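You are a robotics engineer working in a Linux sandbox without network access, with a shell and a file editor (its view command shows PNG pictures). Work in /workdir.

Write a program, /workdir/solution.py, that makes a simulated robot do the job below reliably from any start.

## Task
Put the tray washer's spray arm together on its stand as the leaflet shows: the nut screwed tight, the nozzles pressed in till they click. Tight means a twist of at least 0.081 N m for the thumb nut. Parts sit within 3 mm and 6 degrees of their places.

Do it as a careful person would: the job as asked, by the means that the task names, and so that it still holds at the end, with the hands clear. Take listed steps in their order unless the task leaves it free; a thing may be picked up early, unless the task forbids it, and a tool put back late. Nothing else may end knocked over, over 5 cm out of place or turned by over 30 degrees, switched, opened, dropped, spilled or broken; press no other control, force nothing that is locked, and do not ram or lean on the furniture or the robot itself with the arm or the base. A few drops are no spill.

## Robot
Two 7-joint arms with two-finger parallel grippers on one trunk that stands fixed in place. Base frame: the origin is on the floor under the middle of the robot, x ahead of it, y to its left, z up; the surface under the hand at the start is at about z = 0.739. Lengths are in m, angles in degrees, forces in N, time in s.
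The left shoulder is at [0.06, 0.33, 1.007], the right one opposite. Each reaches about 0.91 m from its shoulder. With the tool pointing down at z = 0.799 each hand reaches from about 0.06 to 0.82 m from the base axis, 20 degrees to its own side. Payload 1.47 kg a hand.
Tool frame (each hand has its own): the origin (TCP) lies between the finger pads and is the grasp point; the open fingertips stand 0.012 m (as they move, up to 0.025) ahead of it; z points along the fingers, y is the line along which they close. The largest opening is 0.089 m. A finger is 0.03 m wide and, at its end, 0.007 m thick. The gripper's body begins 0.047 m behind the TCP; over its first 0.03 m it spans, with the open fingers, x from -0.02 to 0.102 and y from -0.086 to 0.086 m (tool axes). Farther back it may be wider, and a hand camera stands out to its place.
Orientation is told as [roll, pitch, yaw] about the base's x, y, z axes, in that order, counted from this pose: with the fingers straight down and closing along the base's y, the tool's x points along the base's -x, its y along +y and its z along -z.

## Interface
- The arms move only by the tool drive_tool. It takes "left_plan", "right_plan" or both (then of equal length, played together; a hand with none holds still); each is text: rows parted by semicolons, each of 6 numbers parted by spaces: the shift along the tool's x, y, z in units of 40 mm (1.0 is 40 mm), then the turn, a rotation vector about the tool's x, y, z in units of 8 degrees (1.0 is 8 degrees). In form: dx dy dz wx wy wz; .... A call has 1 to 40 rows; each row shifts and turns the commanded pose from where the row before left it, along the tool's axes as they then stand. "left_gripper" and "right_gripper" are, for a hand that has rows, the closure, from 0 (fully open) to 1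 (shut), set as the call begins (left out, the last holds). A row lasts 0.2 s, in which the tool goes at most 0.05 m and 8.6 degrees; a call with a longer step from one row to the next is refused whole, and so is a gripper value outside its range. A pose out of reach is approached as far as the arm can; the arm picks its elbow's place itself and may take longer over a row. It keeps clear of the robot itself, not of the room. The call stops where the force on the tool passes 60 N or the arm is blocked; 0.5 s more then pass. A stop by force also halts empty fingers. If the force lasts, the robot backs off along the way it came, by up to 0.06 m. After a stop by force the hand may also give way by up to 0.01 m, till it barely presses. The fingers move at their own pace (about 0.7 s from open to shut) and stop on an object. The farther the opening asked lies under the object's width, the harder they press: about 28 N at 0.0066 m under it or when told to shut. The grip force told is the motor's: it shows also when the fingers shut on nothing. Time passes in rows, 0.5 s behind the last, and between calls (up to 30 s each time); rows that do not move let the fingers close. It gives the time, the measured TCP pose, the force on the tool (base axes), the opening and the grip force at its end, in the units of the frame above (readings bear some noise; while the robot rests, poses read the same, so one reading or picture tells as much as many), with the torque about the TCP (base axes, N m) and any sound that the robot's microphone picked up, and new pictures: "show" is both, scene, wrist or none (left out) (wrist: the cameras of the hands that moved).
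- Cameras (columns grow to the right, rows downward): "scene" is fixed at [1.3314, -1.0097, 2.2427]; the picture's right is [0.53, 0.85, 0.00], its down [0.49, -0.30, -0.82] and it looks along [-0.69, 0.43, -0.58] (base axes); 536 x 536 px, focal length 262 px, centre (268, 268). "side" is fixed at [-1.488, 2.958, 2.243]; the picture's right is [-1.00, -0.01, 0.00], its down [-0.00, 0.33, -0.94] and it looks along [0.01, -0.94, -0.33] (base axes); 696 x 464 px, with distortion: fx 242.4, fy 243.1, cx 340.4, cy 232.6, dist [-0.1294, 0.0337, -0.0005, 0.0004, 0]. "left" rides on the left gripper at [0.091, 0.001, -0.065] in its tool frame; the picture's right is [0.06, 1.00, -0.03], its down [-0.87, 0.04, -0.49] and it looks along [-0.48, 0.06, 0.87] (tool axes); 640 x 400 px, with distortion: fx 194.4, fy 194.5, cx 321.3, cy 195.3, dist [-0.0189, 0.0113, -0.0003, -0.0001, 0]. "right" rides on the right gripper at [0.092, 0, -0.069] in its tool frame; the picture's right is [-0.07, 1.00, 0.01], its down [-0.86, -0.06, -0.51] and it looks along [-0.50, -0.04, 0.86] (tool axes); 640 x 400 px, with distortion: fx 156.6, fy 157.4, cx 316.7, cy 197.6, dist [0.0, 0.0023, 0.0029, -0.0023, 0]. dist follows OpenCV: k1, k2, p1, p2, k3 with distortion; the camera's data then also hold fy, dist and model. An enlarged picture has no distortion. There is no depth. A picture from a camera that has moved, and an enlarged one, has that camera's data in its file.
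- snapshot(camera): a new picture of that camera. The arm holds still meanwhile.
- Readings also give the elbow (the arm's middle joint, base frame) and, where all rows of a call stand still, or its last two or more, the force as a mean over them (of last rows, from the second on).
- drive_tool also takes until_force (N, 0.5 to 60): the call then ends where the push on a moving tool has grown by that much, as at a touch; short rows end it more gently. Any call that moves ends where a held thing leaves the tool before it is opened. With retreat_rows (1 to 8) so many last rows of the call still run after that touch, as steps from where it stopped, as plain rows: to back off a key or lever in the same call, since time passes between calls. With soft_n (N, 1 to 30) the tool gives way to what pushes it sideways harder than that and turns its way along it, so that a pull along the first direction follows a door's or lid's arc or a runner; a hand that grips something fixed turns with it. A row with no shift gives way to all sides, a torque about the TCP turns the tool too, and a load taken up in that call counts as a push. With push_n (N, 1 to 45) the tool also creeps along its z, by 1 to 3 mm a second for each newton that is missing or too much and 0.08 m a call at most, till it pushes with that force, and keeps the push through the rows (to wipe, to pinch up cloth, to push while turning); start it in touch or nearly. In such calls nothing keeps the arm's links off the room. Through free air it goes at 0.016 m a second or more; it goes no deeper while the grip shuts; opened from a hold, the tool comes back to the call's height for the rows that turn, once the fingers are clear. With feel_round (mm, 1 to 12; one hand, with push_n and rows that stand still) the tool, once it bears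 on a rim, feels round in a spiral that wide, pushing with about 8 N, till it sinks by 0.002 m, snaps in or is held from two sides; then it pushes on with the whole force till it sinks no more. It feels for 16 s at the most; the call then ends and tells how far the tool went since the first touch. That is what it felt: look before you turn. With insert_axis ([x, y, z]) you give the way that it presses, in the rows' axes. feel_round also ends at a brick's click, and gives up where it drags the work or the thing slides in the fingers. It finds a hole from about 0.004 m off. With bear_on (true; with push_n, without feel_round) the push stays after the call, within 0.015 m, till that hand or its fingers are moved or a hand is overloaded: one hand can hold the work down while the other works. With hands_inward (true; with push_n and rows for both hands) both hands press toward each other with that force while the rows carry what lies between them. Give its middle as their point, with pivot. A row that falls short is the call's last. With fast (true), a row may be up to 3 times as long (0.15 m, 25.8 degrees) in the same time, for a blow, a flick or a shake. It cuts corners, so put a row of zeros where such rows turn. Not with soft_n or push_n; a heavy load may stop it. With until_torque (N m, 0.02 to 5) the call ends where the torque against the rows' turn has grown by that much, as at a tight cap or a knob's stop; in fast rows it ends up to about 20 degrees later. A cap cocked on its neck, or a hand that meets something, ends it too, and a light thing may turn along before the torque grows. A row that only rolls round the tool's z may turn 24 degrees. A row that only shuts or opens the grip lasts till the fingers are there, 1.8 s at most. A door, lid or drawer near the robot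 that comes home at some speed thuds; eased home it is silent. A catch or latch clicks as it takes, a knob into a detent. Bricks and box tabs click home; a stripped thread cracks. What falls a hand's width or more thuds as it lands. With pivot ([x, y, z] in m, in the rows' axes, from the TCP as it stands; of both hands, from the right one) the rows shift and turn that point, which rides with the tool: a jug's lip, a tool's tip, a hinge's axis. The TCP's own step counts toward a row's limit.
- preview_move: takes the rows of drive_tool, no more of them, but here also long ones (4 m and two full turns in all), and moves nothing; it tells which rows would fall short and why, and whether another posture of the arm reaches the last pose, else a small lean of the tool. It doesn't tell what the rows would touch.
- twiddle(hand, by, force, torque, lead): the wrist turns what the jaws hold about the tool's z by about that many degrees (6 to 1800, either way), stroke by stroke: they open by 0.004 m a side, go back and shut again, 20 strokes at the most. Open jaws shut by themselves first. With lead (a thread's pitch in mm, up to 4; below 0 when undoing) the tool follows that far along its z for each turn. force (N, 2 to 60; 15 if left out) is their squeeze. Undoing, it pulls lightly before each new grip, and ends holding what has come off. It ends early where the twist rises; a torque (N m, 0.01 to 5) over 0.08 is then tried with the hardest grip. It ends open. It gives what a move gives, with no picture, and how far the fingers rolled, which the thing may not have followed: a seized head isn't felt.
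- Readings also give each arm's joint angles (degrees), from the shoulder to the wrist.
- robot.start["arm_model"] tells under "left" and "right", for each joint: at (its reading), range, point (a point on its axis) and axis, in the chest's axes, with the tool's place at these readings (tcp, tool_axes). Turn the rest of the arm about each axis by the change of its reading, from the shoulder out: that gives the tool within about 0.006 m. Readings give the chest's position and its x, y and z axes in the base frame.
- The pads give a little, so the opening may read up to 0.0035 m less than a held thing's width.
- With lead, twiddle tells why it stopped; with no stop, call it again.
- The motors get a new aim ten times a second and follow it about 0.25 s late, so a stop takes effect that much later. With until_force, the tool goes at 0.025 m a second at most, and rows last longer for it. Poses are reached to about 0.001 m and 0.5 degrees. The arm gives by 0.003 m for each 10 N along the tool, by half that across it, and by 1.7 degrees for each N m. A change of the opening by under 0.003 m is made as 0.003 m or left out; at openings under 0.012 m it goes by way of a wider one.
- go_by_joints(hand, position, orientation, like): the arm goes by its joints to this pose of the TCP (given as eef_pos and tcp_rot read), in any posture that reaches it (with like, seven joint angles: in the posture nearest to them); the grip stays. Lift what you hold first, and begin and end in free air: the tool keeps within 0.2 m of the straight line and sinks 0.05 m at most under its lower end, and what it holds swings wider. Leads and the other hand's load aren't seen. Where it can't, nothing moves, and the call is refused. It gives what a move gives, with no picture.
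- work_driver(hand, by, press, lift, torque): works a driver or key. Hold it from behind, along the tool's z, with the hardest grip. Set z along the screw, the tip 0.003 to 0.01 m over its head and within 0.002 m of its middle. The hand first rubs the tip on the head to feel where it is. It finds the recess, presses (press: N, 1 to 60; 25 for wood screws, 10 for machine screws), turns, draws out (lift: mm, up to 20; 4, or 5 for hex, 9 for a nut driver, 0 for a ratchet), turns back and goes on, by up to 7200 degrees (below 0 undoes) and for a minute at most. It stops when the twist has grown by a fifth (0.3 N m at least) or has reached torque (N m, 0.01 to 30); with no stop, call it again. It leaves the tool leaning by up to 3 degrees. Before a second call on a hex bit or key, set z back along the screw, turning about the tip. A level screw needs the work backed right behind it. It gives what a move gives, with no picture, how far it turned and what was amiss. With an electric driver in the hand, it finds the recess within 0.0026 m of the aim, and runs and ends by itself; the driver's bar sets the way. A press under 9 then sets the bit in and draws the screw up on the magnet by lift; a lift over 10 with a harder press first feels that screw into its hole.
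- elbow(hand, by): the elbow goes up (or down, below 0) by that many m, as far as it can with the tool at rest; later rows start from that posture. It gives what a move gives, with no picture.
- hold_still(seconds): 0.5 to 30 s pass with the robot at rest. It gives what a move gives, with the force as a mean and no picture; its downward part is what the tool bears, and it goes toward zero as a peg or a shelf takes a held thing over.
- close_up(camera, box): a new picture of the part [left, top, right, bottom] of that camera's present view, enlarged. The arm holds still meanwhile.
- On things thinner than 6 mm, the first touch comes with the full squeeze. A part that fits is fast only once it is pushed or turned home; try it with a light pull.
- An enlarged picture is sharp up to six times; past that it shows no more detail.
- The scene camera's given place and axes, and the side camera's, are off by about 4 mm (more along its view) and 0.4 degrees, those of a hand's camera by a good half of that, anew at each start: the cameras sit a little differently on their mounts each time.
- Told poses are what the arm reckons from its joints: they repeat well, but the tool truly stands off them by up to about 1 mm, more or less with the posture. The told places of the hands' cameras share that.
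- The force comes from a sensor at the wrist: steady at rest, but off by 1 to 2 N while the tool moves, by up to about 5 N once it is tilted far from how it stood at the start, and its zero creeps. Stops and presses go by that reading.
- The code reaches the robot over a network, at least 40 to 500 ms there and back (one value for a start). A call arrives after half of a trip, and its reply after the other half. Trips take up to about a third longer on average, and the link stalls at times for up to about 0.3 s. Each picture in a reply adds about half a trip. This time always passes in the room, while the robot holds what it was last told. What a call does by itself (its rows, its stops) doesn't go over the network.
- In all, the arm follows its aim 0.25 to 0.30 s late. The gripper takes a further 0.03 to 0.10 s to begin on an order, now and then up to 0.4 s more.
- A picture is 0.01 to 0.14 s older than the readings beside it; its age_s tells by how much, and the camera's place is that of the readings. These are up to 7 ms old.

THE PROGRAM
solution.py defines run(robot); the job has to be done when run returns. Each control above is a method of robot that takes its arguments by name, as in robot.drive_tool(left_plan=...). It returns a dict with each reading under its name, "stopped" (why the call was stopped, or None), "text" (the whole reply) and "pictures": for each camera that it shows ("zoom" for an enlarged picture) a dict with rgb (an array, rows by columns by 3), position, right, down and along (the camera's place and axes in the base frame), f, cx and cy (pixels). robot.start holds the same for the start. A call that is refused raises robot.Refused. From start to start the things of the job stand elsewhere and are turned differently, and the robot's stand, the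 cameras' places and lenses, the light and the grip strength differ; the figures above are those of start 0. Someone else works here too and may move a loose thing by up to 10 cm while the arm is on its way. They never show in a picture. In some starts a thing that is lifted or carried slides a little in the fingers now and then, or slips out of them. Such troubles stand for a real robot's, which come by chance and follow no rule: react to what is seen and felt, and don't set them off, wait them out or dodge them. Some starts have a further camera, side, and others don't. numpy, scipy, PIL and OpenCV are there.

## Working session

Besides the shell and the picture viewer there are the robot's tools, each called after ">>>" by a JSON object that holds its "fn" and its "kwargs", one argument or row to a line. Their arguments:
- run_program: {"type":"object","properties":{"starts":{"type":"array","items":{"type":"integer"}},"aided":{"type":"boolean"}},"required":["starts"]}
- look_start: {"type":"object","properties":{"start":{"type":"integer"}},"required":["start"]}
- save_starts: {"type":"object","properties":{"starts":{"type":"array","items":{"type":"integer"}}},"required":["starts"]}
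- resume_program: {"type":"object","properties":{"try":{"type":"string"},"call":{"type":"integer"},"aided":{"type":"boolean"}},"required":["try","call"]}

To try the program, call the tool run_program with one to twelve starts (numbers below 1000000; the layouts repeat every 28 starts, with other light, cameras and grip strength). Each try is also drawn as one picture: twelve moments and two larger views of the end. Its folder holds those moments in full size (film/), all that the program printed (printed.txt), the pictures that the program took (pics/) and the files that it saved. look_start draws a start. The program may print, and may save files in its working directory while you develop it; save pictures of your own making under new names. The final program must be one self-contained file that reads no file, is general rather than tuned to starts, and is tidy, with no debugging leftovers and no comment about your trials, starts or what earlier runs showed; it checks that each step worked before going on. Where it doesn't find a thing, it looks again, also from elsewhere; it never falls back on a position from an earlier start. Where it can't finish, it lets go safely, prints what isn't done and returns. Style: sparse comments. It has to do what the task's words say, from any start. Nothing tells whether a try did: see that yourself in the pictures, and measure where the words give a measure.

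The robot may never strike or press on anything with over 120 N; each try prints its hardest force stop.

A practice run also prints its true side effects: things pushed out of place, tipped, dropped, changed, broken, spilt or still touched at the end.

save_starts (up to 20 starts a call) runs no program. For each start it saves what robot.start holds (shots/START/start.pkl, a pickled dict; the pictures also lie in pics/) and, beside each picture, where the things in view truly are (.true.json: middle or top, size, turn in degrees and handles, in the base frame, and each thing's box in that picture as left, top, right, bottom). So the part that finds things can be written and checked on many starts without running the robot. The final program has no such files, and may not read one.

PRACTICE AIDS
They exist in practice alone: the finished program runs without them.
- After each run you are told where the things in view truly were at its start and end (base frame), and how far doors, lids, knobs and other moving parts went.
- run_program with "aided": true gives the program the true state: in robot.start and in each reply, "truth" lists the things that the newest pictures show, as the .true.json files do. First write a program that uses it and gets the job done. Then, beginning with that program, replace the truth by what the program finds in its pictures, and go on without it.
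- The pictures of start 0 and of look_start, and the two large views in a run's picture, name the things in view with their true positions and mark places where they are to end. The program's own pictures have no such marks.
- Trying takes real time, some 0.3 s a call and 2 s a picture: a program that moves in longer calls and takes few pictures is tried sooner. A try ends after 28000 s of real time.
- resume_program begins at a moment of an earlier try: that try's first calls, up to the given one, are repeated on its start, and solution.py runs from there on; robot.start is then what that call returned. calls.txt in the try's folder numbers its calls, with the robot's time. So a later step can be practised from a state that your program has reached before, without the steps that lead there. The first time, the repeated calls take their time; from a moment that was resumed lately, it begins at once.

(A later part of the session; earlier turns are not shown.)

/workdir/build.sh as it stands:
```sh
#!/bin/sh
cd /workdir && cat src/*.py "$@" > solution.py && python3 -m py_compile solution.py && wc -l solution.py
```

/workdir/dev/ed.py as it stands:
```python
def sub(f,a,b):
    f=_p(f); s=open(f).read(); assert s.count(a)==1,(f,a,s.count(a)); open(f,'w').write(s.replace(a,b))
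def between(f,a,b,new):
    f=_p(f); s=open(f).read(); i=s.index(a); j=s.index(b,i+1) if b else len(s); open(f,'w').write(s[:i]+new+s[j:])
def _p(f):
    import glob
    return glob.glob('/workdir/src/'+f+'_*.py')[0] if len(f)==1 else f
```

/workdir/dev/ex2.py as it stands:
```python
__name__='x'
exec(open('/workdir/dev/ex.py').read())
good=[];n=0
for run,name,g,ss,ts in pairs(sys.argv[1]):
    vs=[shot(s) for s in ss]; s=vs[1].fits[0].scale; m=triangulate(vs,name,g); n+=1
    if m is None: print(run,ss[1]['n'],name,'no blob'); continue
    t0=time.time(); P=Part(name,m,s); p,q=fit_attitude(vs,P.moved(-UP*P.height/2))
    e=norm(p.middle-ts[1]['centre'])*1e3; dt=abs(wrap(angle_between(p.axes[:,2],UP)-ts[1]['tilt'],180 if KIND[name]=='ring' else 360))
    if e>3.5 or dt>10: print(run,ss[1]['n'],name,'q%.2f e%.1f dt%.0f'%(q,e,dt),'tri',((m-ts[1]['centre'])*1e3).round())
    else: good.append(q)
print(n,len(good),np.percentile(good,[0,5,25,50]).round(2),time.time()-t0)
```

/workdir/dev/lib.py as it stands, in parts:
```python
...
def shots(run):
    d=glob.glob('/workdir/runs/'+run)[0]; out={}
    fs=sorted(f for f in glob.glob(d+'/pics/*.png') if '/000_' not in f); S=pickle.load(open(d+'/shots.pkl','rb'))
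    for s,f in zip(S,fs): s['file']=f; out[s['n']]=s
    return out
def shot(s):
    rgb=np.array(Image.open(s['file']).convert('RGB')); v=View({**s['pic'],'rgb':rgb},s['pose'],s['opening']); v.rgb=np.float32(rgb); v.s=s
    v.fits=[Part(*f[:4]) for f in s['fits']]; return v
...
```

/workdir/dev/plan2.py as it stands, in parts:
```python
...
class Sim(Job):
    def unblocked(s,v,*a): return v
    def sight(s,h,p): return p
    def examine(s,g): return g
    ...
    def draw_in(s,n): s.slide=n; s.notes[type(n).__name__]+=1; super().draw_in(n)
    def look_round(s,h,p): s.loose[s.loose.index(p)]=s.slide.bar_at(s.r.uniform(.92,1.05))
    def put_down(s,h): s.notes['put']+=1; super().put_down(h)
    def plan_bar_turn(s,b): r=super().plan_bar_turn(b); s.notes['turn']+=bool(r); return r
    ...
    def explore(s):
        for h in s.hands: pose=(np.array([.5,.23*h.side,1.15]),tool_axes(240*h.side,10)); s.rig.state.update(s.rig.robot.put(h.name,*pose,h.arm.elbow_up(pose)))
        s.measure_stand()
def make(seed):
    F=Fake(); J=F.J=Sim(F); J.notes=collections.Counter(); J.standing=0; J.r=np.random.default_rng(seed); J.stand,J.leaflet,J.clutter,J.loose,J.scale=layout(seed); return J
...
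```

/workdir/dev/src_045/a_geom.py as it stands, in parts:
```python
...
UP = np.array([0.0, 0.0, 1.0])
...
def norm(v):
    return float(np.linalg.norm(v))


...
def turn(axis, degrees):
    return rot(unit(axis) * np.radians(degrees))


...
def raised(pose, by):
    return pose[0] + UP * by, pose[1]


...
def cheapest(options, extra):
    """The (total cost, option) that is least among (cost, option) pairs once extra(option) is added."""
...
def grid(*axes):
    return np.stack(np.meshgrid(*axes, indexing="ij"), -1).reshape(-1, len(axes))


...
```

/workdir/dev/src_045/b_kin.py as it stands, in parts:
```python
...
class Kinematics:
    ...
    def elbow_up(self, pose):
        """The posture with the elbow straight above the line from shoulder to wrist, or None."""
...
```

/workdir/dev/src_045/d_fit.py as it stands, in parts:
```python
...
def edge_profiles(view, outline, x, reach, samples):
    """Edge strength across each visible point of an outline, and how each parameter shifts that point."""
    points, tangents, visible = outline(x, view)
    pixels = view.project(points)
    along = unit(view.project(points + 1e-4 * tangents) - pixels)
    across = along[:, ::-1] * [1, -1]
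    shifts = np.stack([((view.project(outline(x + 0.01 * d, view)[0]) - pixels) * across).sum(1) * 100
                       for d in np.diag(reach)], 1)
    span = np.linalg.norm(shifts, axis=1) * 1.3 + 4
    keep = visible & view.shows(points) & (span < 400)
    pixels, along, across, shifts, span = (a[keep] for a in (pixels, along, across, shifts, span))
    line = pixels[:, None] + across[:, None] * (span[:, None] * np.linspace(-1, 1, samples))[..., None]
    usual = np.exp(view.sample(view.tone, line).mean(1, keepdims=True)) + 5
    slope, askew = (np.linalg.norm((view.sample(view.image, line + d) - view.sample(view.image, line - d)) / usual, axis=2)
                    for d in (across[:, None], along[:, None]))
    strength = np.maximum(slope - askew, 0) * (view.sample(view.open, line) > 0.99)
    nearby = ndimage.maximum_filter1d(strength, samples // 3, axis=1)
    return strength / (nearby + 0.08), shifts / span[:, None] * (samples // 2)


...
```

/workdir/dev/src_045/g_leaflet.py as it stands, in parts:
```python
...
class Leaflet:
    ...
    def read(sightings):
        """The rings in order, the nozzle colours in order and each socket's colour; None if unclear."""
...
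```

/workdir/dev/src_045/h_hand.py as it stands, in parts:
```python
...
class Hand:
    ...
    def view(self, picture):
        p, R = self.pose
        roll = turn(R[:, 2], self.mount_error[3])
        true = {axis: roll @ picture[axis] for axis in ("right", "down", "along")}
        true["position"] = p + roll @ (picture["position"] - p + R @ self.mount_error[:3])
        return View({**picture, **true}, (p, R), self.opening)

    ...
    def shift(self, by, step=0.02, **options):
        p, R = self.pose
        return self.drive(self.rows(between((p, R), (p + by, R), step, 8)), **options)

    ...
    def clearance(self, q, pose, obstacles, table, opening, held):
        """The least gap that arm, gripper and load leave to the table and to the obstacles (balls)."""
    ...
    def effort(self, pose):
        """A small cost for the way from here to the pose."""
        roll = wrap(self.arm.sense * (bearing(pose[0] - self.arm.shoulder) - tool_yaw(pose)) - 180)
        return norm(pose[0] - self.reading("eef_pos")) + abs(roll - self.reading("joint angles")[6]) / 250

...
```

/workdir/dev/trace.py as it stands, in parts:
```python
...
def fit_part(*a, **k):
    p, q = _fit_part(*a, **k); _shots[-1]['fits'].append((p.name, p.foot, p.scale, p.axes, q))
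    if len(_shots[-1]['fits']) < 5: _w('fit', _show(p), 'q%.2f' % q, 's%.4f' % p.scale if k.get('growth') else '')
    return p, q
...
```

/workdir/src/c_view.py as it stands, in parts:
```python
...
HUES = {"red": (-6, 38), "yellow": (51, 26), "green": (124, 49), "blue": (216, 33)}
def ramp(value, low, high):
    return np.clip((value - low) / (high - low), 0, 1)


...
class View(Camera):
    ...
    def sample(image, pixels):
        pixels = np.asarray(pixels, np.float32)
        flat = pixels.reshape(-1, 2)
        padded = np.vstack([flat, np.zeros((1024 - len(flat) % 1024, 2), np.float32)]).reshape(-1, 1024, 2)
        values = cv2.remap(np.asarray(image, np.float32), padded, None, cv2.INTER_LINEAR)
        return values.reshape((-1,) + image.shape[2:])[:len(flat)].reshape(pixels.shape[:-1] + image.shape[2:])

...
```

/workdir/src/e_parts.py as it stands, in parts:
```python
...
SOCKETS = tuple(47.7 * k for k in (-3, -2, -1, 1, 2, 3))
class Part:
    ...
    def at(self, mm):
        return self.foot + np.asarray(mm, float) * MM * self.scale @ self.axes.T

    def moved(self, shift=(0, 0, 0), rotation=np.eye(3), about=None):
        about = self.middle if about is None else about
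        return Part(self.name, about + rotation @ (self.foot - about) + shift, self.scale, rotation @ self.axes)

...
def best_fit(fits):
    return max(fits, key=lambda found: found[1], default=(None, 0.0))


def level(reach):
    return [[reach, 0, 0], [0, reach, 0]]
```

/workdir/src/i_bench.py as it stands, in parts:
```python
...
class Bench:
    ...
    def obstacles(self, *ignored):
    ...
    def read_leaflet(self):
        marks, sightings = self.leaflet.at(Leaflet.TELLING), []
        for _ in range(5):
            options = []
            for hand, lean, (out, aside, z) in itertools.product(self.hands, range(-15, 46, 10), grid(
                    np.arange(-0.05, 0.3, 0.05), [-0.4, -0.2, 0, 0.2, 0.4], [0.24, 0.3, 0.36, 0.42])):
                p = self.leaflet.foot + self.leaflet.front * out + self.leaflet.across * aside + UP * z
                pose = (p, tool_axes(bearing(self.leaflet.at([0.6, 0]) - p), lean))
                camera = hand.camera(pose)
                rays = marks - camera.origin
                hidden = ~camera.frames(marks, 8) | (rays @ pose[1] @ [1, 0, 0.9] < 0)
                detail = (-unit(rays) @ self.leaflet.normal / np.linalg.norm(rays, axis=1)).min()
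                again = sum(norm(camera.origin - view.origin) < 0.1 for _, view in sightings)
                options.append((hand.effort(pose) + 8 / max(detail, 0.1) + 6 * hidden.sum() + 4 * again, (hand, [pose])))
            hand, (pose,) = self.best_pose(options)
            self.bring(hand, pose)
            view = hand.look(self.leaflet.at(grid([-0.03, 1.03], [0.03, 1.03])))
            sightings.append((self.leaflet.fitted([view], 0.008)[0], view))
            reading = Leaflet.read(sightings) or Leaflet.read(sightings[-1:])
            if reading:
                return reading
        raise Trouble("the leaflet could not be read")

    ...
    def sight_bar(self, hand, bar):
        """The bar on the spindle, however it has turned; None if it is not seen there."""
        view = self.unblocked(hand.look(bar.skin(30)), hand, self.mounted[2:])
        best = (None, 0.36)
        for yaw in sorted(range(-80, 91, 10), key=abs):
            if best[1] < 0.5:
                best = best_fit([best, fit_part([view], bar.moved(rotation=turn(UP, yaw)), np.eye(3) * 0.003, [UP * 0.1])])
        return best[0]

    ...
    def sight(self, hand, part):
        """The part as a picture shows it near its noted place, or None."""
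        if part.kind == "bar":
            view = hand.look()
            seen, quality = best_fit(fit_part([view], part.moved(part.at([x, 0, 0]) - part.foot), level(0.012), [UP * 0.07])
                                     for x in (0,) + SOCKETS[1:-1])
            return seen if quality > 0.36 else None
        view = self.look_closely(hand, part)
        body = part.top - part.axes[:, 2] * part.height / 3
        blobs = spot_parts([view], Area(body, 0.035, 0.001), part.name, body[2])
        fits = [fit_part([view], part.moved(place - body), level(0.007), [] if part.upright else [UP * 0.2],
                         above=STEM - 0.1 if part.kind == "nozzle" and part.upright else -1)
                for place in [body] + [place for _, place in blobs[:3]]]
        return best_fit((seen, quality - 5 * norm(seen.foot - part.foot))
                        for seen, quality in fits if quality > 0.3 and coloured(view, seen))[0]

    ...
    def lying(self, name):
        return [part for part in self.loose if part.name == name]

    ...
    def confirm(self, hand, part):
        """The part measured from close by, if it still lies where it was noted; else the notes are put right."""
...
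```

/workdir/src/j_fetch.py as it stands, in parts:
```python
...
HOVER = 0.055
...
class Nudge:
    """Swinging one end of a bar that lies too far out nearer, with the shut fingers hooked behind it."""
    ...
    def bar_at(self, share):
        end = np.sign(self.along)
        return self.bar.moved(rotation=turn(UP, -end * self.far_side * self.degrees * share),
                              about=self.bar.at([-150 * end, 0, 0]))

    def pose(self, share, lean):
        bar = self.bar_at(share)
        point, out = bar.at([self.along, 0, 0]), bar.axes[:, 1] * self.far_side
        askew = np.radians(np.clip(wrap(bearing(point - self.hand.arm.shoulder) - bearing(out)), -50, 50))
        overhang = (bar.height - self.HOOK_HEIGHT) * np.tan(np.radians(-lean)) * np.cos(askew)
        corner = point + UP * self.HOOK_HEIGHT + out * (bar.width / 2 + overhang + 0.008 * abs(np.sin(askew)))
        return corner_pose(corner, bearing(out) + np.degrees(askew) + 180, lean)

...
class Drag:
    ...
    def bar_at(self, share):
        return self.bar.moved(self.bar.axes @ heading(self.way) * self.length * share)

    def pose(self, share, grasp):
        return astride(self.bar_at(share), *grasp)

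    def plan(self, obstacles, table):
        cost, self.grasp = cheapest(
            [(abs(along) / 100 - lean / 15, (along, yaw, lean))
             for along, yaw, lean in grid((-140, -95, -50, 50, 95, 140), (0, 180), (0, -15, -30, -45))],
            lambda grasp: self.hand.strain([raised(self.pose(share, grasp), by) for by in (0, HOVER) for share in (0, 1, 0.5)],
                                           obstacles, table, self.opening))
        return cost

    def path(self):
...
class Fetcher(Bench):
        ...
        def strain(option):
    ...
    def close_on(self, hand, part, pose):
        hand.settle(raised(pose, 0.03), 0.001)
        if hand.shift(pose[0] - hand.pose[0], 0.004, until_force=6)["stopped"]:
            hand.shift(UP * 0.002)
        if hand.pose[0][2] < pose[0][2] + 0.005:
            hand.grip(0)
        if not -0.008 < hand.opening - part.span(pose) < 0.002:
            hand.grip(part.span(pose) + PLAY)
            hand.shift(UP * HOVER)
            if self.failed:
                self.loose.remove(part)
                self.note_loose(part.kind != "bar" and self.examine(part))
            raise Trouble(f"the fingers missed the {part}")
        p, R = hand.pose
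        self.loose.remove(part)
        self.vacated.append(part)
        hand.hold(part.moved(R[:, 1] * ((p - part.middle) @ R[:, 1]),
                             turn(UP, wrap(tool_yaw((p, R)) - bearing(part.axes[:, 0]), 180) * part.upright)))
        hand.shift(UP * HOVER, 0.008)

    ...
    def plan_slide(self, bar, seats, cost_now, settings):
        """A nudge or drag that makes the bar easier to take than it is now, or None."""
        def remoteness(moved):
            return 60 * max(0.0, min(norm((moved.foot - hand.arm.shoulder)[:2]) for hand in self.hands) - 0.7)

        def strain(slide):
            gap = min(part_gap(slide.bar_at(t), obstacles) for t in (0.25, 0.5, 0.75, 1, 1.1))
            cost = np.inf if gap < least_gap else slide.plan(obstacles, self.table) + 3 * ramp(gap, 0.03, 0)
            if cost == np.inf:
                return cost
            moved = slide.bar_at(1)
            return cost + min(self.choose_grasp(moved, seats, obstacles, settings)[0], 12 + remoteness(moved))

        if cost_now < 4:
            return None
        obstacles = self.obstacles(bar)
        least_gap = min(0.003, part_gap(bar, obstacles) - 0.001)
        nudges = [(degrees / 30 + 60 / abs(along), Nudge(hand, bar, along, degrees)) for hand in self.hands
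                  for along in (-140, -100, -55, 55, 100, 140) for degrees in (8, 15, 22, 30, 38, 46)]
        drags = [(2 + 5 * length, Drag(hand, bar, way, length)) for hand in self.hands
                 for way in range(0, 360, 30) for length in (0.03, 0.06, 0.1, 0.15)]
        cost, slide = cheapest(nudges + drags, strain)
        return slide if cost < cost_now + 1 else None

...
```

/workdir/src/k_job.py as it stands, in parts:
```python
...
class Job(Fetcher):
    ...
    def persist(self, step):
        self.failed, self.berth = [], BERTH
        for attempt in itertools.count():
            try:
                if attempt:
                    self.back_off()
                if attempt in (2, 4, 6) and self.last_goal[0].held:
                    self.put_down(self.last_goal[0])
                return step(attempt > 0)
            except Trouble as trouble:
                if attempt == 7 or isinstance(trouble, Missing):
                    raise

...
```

```bash
cd /workdir && sed -i "s|if '/000_' not in f); S=|if '/000_' not in f); fs.sort(key=lambda f:int(f.split('/')[-1].split('_')[0])); S=|" dev/lib.py && (nohup python3 -u dev/ex2.py '050_start[67][07]' > /tmp/ex2.txt 2>&1 &); python3 - <<'E'
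exec(open('dev/ed.py').read())
sub('j','''            hand.shift(UP * HOVER)
            self.look_round(hand, slide.bar)
            if blocked:
''','''            hand.shift(UP * HOVER)
            self.loose[self.loose.index(slide.bar)] = expected = slide.bar_at(0 if blocked else 1)
            self.confirm(hand, expected)
            if blocked:
''')
E
sed -i 's|    def sight(s,h,p): return p|    def sight(s,h,p): return p\n    def search(s,n,v): raise Missing("lost "+n)|' dev/plan2.py
cat src/a_geom.py src/b_kin.py; cat > /tmp/t.py <<'E'
__name__='x'
exec(open('/workdir/dev/plan2.py').read())
for seed in list(range(20))+[69,100,180,219,248,127,171,182,188]:
    J=make(seed); far=lambda p:min(norm((p-h.arm.shoulder)[:2]) for h in J.hands); b=J.lying('bar')[0]
    print(seed,'bar mid %.2f near %.2f'%(far(b.foot),min(far(b.at([x,0,0])) for x in(-140,0,140))),'small %.2f'%max(far(p.foot) for p in J.loose if p.kind!='bar'),'stand %.2f'%far(J.stand.foot), end=' | ')
    if seed%2: print()
E
python3 /tmp/t.py
```

```text
"""Assembles the tray washer's spray arm on its stand as the leaflet shows."""
import copy
import itertools
from contextlib import suppress
from functools import partial

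import cv2
import numpy as np
from scipy import ndimage
from scipy.spatial.distance import cdist
from scipy.spatial.transform import Rotation

HANDS = ("left", "right")
SIDE = {"left": 1, "right": -1}
UP = np.array([0.0, 0.0, 1.0])
TOOL_DOWN = np.diag([-1.0, 1.0, -1.0])


class Trouble(Exception):
    """A step did not work out."""


class Missing(Trouble):
    """A part is nowhere to be seen."""


# ---------------------------------------------------------------- geometry

def unit(v):
    v = np.asarray(v, float)
    return v / np.maximum(np.linalg.norm(v, axis=-1, keepdims=True), 1e-12)


def norm(v):
    return float(np.linalg.norm(v))


def wrap(angle, period=360.0):
    return (angle + period / 2) % period - period / 2


def heading(degrees):
    a = np.radians(degrees)
    return np.array([np.cos(a), np.sin(a), 0.0])


def bearing(v):
    return float(np.degrees(np.arctan2(v[1], v[0])))


def at_height(p, z):
    return np.array([p[0], p[1], z], float)


def rot(vector):
    return cv2.Rodrigues(np.asarray(vector, float))[0]


def rot_vector(matrix):
    return Rotation.from_matrix(matrix).as_rotvec()


def turn(axis, degrees):
    return rot(unit(axis) * np.radians(degrees))


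def angle_between(a, b):
    return float(np.degrees(np.arccos(np.clip(unit(a) @ unit(b), -1, 1))))


def tool_axes(yaw, lean=0.0):
    """Fingers down and the camera looking toward yaw; lean swings the tips that way."""
    return turn(UP, yaw) @ turn([0, -1, 0], lean) @ TOOL_DOWN


def tool_yaw(pose):
    return bearing(np.cross(pose[1][:, 1], UP))


def between(a, b, step, degrees):
    """Evenly spaced poses after pose a, up to pose b."""
    w = rot_vector(a[1].T @ b[1])
    n = int(max(1, np.ceil(norm(b[0] - a[0]) / step), np.ceil(np.degrees(norm(w)) / degrees)))
    return [(a[0] + (b[0] - a[0]) * i / n, a[1] @ rot(w * i / n)) for i in range(1, n + 1)]


def raised(pose, by):
    return pose[0] + UP * by, pose[1]


def swung(pose, point, degrees):
    """The pose turned about the upright line through this point."""
    T = turn(UP, degrees)
    return point + T @ (pose[0] - point), T @ pose[1]


def cheapest(options, extra):
    """The (total cost, option) that is least among (cost, option) pairs once extra(option) is added."""
    best = (np.inf, None)
    for cost, option in sorted(options, key=lambda pair: pair[0]):
        if cost >= best[0]:
            break
        best = min(best, (cost + extra(option), option), key=lambda pair: pair[0])
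    return best


def grid(*axes):
    return np.stack(np.meshgrid(*axes, indexing="ij"), -1).reshape(-1, len(axes))


def tip_length(width):
    """How far the fingertips stand ahead of the TCP at this opening."""
    return float(np.interp(width, [0, 0.02, 0.035, 0.053, 0.07, 0.089], [0.025, 0.025, 0.0245, 0.0225, 0.0185, 0.012]))


# ---------------------------------------------------------------- arm model

STRETCHED = np.radians(30)
STRAIGHT_WRIST = np.radians(8)
ELBOW_OFFSET = 0.40


class Kinematics:
    def __init__(self, model, chest):
        self.zero = np.radians(model["at"])
        self.limits = np.radians(model["range"])
        self.points = np.array(model["point"] + [model["tcp"]]) + chest
        self.axes = unit(model["axis"])
        self.tool = Rotation.from_matrix(np.array(model["tool_axes"]).T).as_matrix()
        self.shoulder = self.points[0]
        self.sense = np.sign(self.axes[0][2])

    def forward(self, q):
        """A point on each joint's axis and the TCP, the joints' axes, and the tool's axes."""
        points, axes, R = [self.points[0]], [], np.eye(3)
        for i in range(7):
            axes.append(R @ self.axes[i])
            R = R @ rot(self.axes[i] * (q[i] - self.zero[i]))
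            points.append(points[-1] + R @ (self.points[i + 1] - self.points[i]))
        return np.array(points), np.array(axes), R @ self.tool

    def pose(self, q):
        points, _, R = self.forward(q)
        return points[7], R

    def solve(self, q, pose):
        """The posture near q, with the same twist of the upper arm, that reaches the pose; or None."""
        q, joints = np.array(q, float), [0, 1, 3, 4, 5, 6]
        for _ in range(15):
            points, axes, R = self.forward(q)
            error = np.r_[pose[0] - points[7], cv2.Rodrigues(pose[1] @ R.T)[0].ravel()]
            if norm(error) < 3e-4:
                inside = np.minimum(q - self.limits[:, 0], self.limits[:, 1] - q).min() > np.radians(3)
                return q if inside and q[3] > STRETCHED and q[5] > STRAIGHT_WRIST else None
            J = np.hstack([np.cross(axes, points[7] - points[:7]), axes]).T[:, joints]
            change = J.T @ np.linalg.solve(J @ J.T + 1e-5 * np.eye(6), error)
            q[joints] += change * min(1.0, 0.5 / np.abs(change).max())
        return None

    def elbow_up(self, pose):
        """The posture with the elbow straight above the line from shoulder to wrist, or None."""
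        p, R = pose
        out = p - 0.247 * R[:, 2] - self.shoulder
        if norm(out) > 0.73:
            return None
        way = heading(bearing(out))
        lean = np.arctan2(R[:, 2] @ way, -R[2, 2])
        wrist = out - 0.076 * (way * np.cos(lean) + UP * np.sin(lean))
        d = np.clip(norm(wrist), 0.15, 0.64)
        upper, fore = 0.2977, 0.3512
        q2 = np.arctan2(wrist @ way, wrist[2]) - np.arccos((d * d + upper ** 2 - fore ** 2) / (2 * d * upper)) - 0.177
        q4 = np.pi - np.arccos((upper ** 2 + fore ** 2 - d * d) / (2 * upper * fore)) + ELBOW_OFFSET
        q7 = np.radians(wrap(self.sense * (bearing(out) - tool_yaw(pose)) - 180))
        seed = [self.sense * np.radians(bearing(out)), q2, 0, q4, 0, np.pi - q2 - q4 - lean, q7]
        return self.solve(seed, pose)
0 bar mid 0.48 near 0.44 small 0.82 stand 0.70 | 1 bar mid 0.41 near 0.41 small 0.73 stand 0.68 | 
2 bar mid 0.46 near 0.42 small 0.67 stand 0.71 | 3 bar mid 0.74 near 0.73 small 0.69 stand 0.68 | 
4 bar mid 0.84 near 0.84 small 0.65 stand 0.58 | 5 bar mid 0.81 near 0.72 small 0.67 stand 0.61 | 
6 bar mid 0.80 near 0.80 small 0.69 stand 0.66 | 7 bar mid 0.79 near 0.76 small 0.73 stand 0.64 | 
8 bar mid 0.68 near 0.68 small 0.70 stand 0.63 | 9 bar mid 0.79 near 0.75 small 0.62 stand 0.62 | 
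10 bar mid 0.82 near 0.81 small 0.74 stand 0.60 | 11 bar mid 0.50 near 0.50 small 0.71 stand 0.74 | 
12 bar mid 0.83 near 0.78 small 0.69 stand 0.69 | 13 bar mid 0.78 near 0.72 small 0.65 stand 0.59 | 
14 bar mid 0.83 near 0.78 small 0.73 stand 0.65 | 15 bar mid 0.84 near 0.75 small 0.73 stand 0.56 | 
16 bar mid 0.77 near 0.77 small 0.68 stand 0.58 | 17 bar mid 0.82 near 0.73 small 0.66 stand 0.56 | 
18 bar mid 0.71 near 0.69 small 0.70 stand 0.61 | 19 bar mid 0.55 near 0.55 small 0.73 stand 0.71 | 
69 bar mid 0.85 near 0.84 small 0.68 stand 0.66 | 
100 bar mid 0.86 near 0.84 small 0.69 stand 0.63 | 180 bar mid 0.82 near 0.79 small 0.74 stand 0.72 | 219 bar mid 0.85 near 0.85 small 0.68 stand 0.61 | 
248 bar mid 0.83 near 0.83 small 0.81 stand 0.66 | 127 bar mid 0.51 near 0.51 small 0.74 stand 0.68 | 
171 bar mid 0.51 near 0.51 small 0.82 stand 0.68 | 
182 bar mid 0.44 near 0.44 small 0.72 stand 0.72 | 188 bar mid 0.46 near 0.42 small 0.74 stand 0.73 | 
```

```bash
cd /workdir && python3 - <<'E'
s=open('dev/plan2.py').read()
s=s.replace("    def look_round(s,h,p): s.loose[s.loose.index(p)]=s.slide.bar_at(s.r.uniform(.92,1.05))\n","")
open('dev/plan2.py','w').write(s)
E
cat > /tmp/t.py <<'E'
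__name__='x'
exec(open('/workdir/dev/plan2.py').read())
for seed in [69,100,219,248,180]:
    J=make(seed); J.explore(); b=J.lying('bar')[0]; J.berth=0; ob=J.obstacles(b); print(seed)
    for h in J.hands:
        o=[]
        for along in(-160,-140,-100,-55,0,55,100,140,160):
            n=Nudge(h,b,along or 1,15); best=None
            for lean in range(-10,-76,-5):
                ps=[raised(n.pose(n.lead_in,lean),by) for by in(0,HOVER)]; qs=[h.arm.elbow_up(p) for p in ps]
                if all(q is not None for q in qs):
                    g=min(h.clearance(q,p,ob,J.table,0,None) for q,p in zip(qs,ps)); best=max(best or(-9e9,0),(round(g*1e3),lean))
            o.append('%d:%.2f:%s'%(along,norm((b.at([along,0,0])-h.arm.shoulder)[:2]),best and '%d@%d'%best))
        print(' ',h.name,*o)
E
python3 /tmp/t.py; cat /tmp/ex2.txt
```

```text
69
  left -160:1.07:None -140:1.05:None -100:1.02:None -55:0.98:None 0:0.94:None 55:0.90:None 100:0.87:None 140:0.84:-52@-45 160:0.83:-19@-45
  right -160:0.88:None -140:0.87:None -100:0.86:None -55:0.86:None 0:0.85:None 55:0.85:None 100:0.85:None 140:0.85:None 160:0.85:None
100
  left -160:1.02:None -140:1.01:None -100:0.99:None -55:0.96:None 0:0.93:None 55:0.91:None 100:0.89:None 140:0.87:None 160:0.87:None
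  right -160:0.84:-43@-45 -140:0.84:-44@-45 -100:0.84:-45@-50 -55:0.85:None 0:0.86:None 55:0.87:None 100:0.89:None 140:0.90:None 160:0.91:None
219
  left -160:1.08:None -140:1.06:None -100:1.03:None -55:0.99:None 0:0.95:None 55:0.91:None 100:0.88:None 140:0.85:-21@-50 160:0.84:-8@-45
  right -160:0.88:None -140:0.88:None -100:0.87:None -55:0.86:None 0:0.85:None 55:0.85:-15@-50 100:0.85:-25@-50 140:0.85:-38@-50 160:0.85:None
248
  left -160:1.06:None -140:1.05:None -100:1.02:None -55:0.98:None 0:0.95:None 55:0.91:None 100:0.88:None 140:0.86:None 160:0.85:27@-50
  right -160:0.84:2@-45 -140:0.83:-4@-45 -100:0.83:-12@-45 -55:0.83:-20@-45 0:0.83:-29@-45 55:0.83:-41@-45 100:0.84:-60@-45 140:0.84:-58@-50 160:0.85:None
180
  left -160:1.01:None -140:0.99:None -100:0.97:None -55:0.94:None 0:0.91:None 55:0.89:None 100:0.87:None 140:0.85:None 160:0.85:-13@-50
  right -160:0.79:34@-40 -140:0.79:28@-40 -100:0.80:13@-40 -55:0.80:-5@-40 0:0.82:-33@-40 55:0.83:-43@-45 100:0.85:None 140:0.86:None 160:0.87:None
```

```bash
cd /workdir && python3 - <<'E'
exec(open('dev/ed.py').read())
sub('j','''        nudges = [(degrees / 30 + 60 / abs(along), Nudge(hand, bar, along, degrees)) for hand in self.hands
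                  for along in (-140, -100, -55, 55, 100, 140) for degrees in (8, 15, 22, 30, 38, 46)]
''','''        nudges = [(degrees / 30 + cost, Nudge(hand, bar, end * along, degrees)) for hand in self.hands
                  for end, degrees in grid((-1, 1), (8, 15, 22, 30, 38, 46))
                  for along, cost in ((55, 1.1), (100, 0.6), (140, 0.4), (158, 3))]
''')
E
./build.sh dev/trace.py; python3 dev/plan2.py 69 100 219 248 180 127 171; cat /tmp/ex2.txt
```

```text
2186 solution.py
ok 1 of 7 {'Nudge': 2, 'Drag': 0, 'turn': 0, 'put': 0, 'retry': 3, 'nohelp': 0, 'stretch': 0}
69 Stopped: no hand can take the bar {'retry': 7} [0.65 0.02] 0.66 1
100 Stopped: lost bar {} [ 0.63 -0.06] 0.63 1
219 Stopped: no hand can take the bar {'retry': 7} [0.58 0.02] 0.61 1
180 Stopped: no hand can take the bar {'lean': 10, 'Nudge': 1, 'retry': 7} [ 0.72 -0.04] 0.72 1
127 Stopped: lost green {'lean': 12} [0.67 0.03] 0.68 3
171 Stopped: lost black {} [0.69 0.07] 0.68 2
050_start77 381 blue q0.64 e10.9 dt180 tri [-1.  1. -1.]
44 43 [0.49 0.52 0.6  0.63] 5.853785991668701
```

>>> {"fn": "run_program", "kwargs": {
  "starts": [114,117]
}}

```text
start 114: the simulator could not run this start; take another

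start 117: the simulator could not run this start; take another
```

```bash
cd /workdir; cat src/g_leaflet.py; ./build.sh; python3 - <<'E'
import ast,re,collections
s=open('/workdir/solution.py').read(); t=ast.parse(s)
names=[n.name for n in ast.walk(t) if isinstance(n,(ast.FunctionDef,ast.ClassDef))]+[x.id for n in t.body if isinstance(n,ast.Assign) for x in ast.walk(n.targets[0]) if isinstance(x,ast.Name)]
use=collections.Counter([n.id for n in ast.walk(t) if isinstance(n,ast.Name) and isinstance(n.ctx,ast.Load)]+[n.attr for n in ast.walk(t) if isinstance(n,ast.Attribute) and isinstance(n.ctx,ast.Load)])
print('unused',[n for n in names if not use[n]])
print('attrs unused',{n.attr for n in ast.walk(t) if isinstance(n,ast.Attribute) and isinstance(n.ctx,ast.Store) and not use[n.attr]})
for f in ast.walk(t):
    if isinstance(f,ast.FunctionDef):
        loads={n.id for n in ast.walk(f) if isinstance(n,ast.Name) and isinstance(n.ctx,ast.Load)}
        un=({a.arg for a in f.args.args}|{n.id for n in ast.walk(f) if isinstance(n,ast.Name) and isinstance(n.ctx,ast.Store)})-loads-{'self','_'}
        if un: print(f.name,un)
print([(i+1,len(l)) for i,l in enumerate(s.split('\n')) if len(l)>120], len(re.findall(r'\n\n\n\n',s)))
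E
```

```text
# ---------------------------------------------------------------- the leaflet

class Leaflet:
    """A sheet leaning back on its prop. Places on it are (across, down), each from 0 to 1."""

    DISCS = [(0.14, 0.308, 0.096, 0.072), (0.262, 0.88, 0.106, 0.076), (0.742, 0.845, 0.08, 0.111)]
    TELLING = [(0.36, 0.11), (0.97, 0.11), (0.36, 0.27), (0.88, 0.27), (0.6, 0.42), (0.08, 0.76), (0.5, 0.87), (0.9, 0.87)]
    INK = {0.31: (0.08, 0.2), 0.78: (0.742,), 0.91: (0.2, 0.32, 0.742)}
    PAPER = {0.31: (0.265, 0.52, 0.71), 0.55: (0.8, 0.92), 0.78: (0.47, 0.6, 0.9), 0.91: (0.08, 0.44, 0.6, 0.9)}

    def __init__(self, x, y, facing, width, table):
        self.pose, self.table = (x, y, facing, width), table
        self.foot, self.front = np.array([x, y, table]), heading(facing)
        self.across = heading(facing + 90) * width
        self.up = (UP * 0.866 - self.front * 0.5) * 0.722 * width
        self.normal = unit(np.cross(self.across, self.up))
        self.corners = self.at([[0, 0], [1, 0], [1, 1], [0, 1]])
        self.heel = self.at([[0, 1], [1, 1]]) - self.front * 0.46 * width

    def at(self, places):
        places = np.asarray(places, float)
        return self.foot + (places[..., :1] - 0.5) * self.across + (1 - places[..., 1:]) * self.up

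    def solid(self, depth):
        """Points that lie this deep under the faces of the sheet and its prop."""
        edge = depth / norm(self.across)
        sheet = self.at(grid(np.linspace(edge, 1 - edge, 29), np.linspace(0, 1, 21)))
        back = sheet + np.outer((sheet[:, 2] - self.table) / self.up[2] - 1, self.corners[3] - self.heel[0])
        sheet, back, ends = sheet - self.normal * depth, back - UP * depth, np.r_[:21, -21:0]
        return np.vstack([sheet, back[::2]] + [sheet[ends] + (back - sheet)[ends] * t for t in np.arange(1, 8) / 8])

    def outline(self):
        edges = [lines(list(zip(self.corners, np.roll(self.corners, 1, 0))), 12)]
        ring, along = (a[:, :2] for a in circle(1, 0, 32))
        for u, v, *radii in self.DISCS:
            points = self.at((u, v) + ring * radii)
            edges.append((points, unit(self.at((u, v) + (ring + along) * radii) - points)))
        return tuple(np.vstack(a) for a in zip(*edges)) + (True,)

    def fitted(self, views, reach):
        views = [view for view in views if self.faces(view) > 0.2] or views
        pose, quality = fit(views, lambda x, view: Leaflet(*x, self.table).outline(), self.pose,
                            [reach, reach, 250 * reach, 1.5 * reach], (1, 0.6, 0.3, 0.15))
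        return Leaflet(*pose, self.table), quality

    def faces(self, camera):
        return float(unit(camera.origin - self.at([0.5, 0.6])) @ self.normal)

    @classmethod
    def spot(cls, views, table):
        """The leaflet whose drawings and edges match the pictures best, or None."""
        area, guesses = Area(cell=0.006), []
        for width in (0.385, 0.415, 0.445):
            rows = {v: table + (1 - v) * 0.625 * width for v in cls.PAPER}
            light = {v: area.blend(views, z, lambda view: ramp(view.colours.light, -0.6, 0.2) - 0.5)
                     for v, z in rows.items()}
            for facing in range(0, 360, 4):
                sheet = cls(0, 0, facing, width, 0)
                ink, paper = (np.mean([area.shifted(light[v], sheet.at([u, v])) for v in marks for u in marks[v]], 0)
                              for marks in (cls.INK, cls.PAPER))
                best = np.unravel_index((paper - ink).argmax(), ink.shape)
                guesses.append((float((paper - ink)[best]), *area.points[best][:2], facing, width))
        fits = [cls(*guess[1:], table).fitted(views, 0.014) for guess in sorted(guesses)[-5:]]
        leaflet, quality = best_fit(fits)
        return leaflet if quality > 0.3 else None

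    def shares(self, view, names, places):
        """How much of each colour the picture shows around these places."""
        paper = self.at(grid(np.linspace(0.03, 0.97, 30), np.linspace(0.12, 0.97, 20)))
        paper = view.sample(view.tone, view.project(paper))[view.shows(paper)]
        if len(paper) < 200:
            return np.zeros(len(names))
        patch = grid(np.linspace(-0.016, 0.016, 15), np.linspace(-0.025, 0.025, 17))
        points = self.at(np.asarray(places)[:, None] + patch)
        colours = Colours(view.sample(view.tone, view.project(points)), paper)
        return np.array([(colours.like(name) * view.shows(points)).mean() for name in names])

    @staticmethod
    def read(sightings):
        """The rings in order, the nozzle colours in order and each socket's colour; None if unclear."""
        def vote(names, places):
            shares = sum(leaflet.shares(view, names, places) for leaflet, view in sightings)
            return names[shares.argmax()] if shares.max() > 2.5 * shares.min() + 0.02 else None

        rings = [vote(("yellow", "black"), [(u, 0.248), (u + 0.095, 0.136)]) for u in (0.38, 0.86)]
        order = [vote(("red", "blue"), [(u, 0.424)]) for u in (0.477, 0.717)]
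        sockets = [vote(("red", "blue"), [(0.263 + 0.0553 * k, 0.772 + 0.0134 * k), (0.742 + 0.0453 * k, 0.845)])
                   for k in (-3, -2, -1, 1, 2, 3)]
        clear = None not in rings + order + sockets and rings[0] != rings[1] and order[0] != order[1]
        return (rings, order, sockets) if clear else None
2095 solution.py
unused ['run', '__str__']
attrs unused set()
[(204, 122), (309, 123), (641, 123), (1175, 121), (1234, 123), (1278, 124), (1458, 127)] 0
```

```bash
cd /workdir && python3 - <<'E'
exec(open('dev/ed.py').read())
sub('c','''            return ramp(-self.light, 0.15, 0.35) * ramp(self.saturation * np.cos(np.radians(self.hue - 216)), 0.04, 0.1) \\
                * ramp(self.saturation, 0.55, 0.4)
''','''            bluish = self.saturation * np.cos(np.radians(self.hue - HUES["blue"][0]))
            return ramp(-self.light, 0.15, 0.35) * ramp(bluish, 0.04, 0.1) * ramp(self.saturation, 0.55, 0.4)
''')
sub('d','''    slope, askew = (np.linalg.norm((view.sample(view.image, line + d) - view.sample(view.image, line - d)) / usual, axis=2)
                    for d in (across[:, None], along[:, None]))
''','''    slope, askew = np.linalg.norm([(view.sample(view.image, line + d) - view.sample(view.image, line - d)) / usual
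                                   for d in (across[:, None], along[:, None])], axis=3)
''')
sub('g','''    TELLING = [(0.36, 0.11), (0.97, 0.11), (0.36, 0.27), (0.88, 0.27), (0.6, 0.42), (0.08, 0.76), (0.5, 0.87), (0.9, 0.87)]
''','''    TELLING = [(0.36, 0.11), (0.97, 0.11), (0.36, 0.27), (0.88, 0.27),
               (0.6, 0.42), (0.08, 0.76), (0.5, 0.87), (0.9, 0.87)]
''')
sub('i','''                options.append((hand.effort(pose) + 8 / max(detail, 0.1) + 6 * hidden.sum() + 4 * again, (hand, [pose])))
''','''                doubts = 8 / max(detail, 0.1) + 6 * hidden.sum() + 4 * again
                options.append((hand.effort(pose) + doubts, (hand, [pose])))
''')
sub('i','''                best = best_fit([best, fit_part([view], bar.moved(rotation=turn(UP, yaw)), np.eye(3) * 0.003, [UP * 0.1])])
''','''                guess = bar.moved(rotation=turn(UP, yaw))
                best = best_fit([best, fit_part([view], guess, np.eye(3) * 0.003, [UP * 0.1])])
''')
sub('i','''            seen, quality = best_fit(fit_part([view], part.moved(part.at([x, 0, 0]) - part.foot), level(0.012), [UP * 0.07])
                                     for x in (0,) + SOCKETS[1:-1])
''','''            guesses = [part.moved(part.at([x, 0, 0]) - part.foot) for x in (0,) + SOCKETS[1:-1]]
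            seen, quality = best_fit(fit_part([view], guess, level(0.012), [UP * 0.07]) for guess in guesses)
''')
sub('j','''        cost, self.grasp = cheapest(
            [(abs(along) / 100 - lean / 15, (along, yaw, lean))
             for along, yaw, lean in grid((-140, -95, -50, 50, 95, 140), (0, 180), (0, -15, -30, -45))],
            lambda grasp: self.hand.strain([raised(self.pose(share, grasp), by) for by in (0, HOVER) for share in (0, 1, 0.5)],
                                           obstacles, table, self.opening))
        return cost
''','''        def strain(grasp):
            poses = [raised(self.pose(share, grasp), by) for by in (0, HOVER) for share in (0, 1, 0.5)]
            return self.hand.strain(poses, obstacles, table, self.opening)

        grasps = grid((-140, -95, -50, 50, 95, 140), (0, 180), (0, -15, -30, -45))
        cost, self.grasp = cheapest([(abs(along) / 100 - lean / 15, (along, yaw, lean)) for along, yaw, lean in grasps],
                                    strain)
        return cost
''')
sub('k','''        except Trouble as trouble:
            print(f"Stopped''','''        except Exception as trouble:
            print(f"Stopped''')
E
./build.sh dev/trace.py; rm -rf dev/src_052; cp -r src dev/src_052; python3 dev/plan2.py 4 5 15; python3 - <<'E'
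exec(open('/workdir/dev/lib.py').read())
S=shots('050_start73'); v=shot(S[625]); p=v.fits[0]; print(S[625]['fits'][0][4],fit_part([v],p,np.eye(3)*.003,[UP*.1])[1])
E
```

```text
2191 solution.py
ok 3 of 3 {'Nudge': 1, 'Drag': 3, 'turn': 0, 'put': 0, 'retry': 0, 'nohelp': 0, 'stretch': 0}
0.6756081581115723 0.4454439580440521
```

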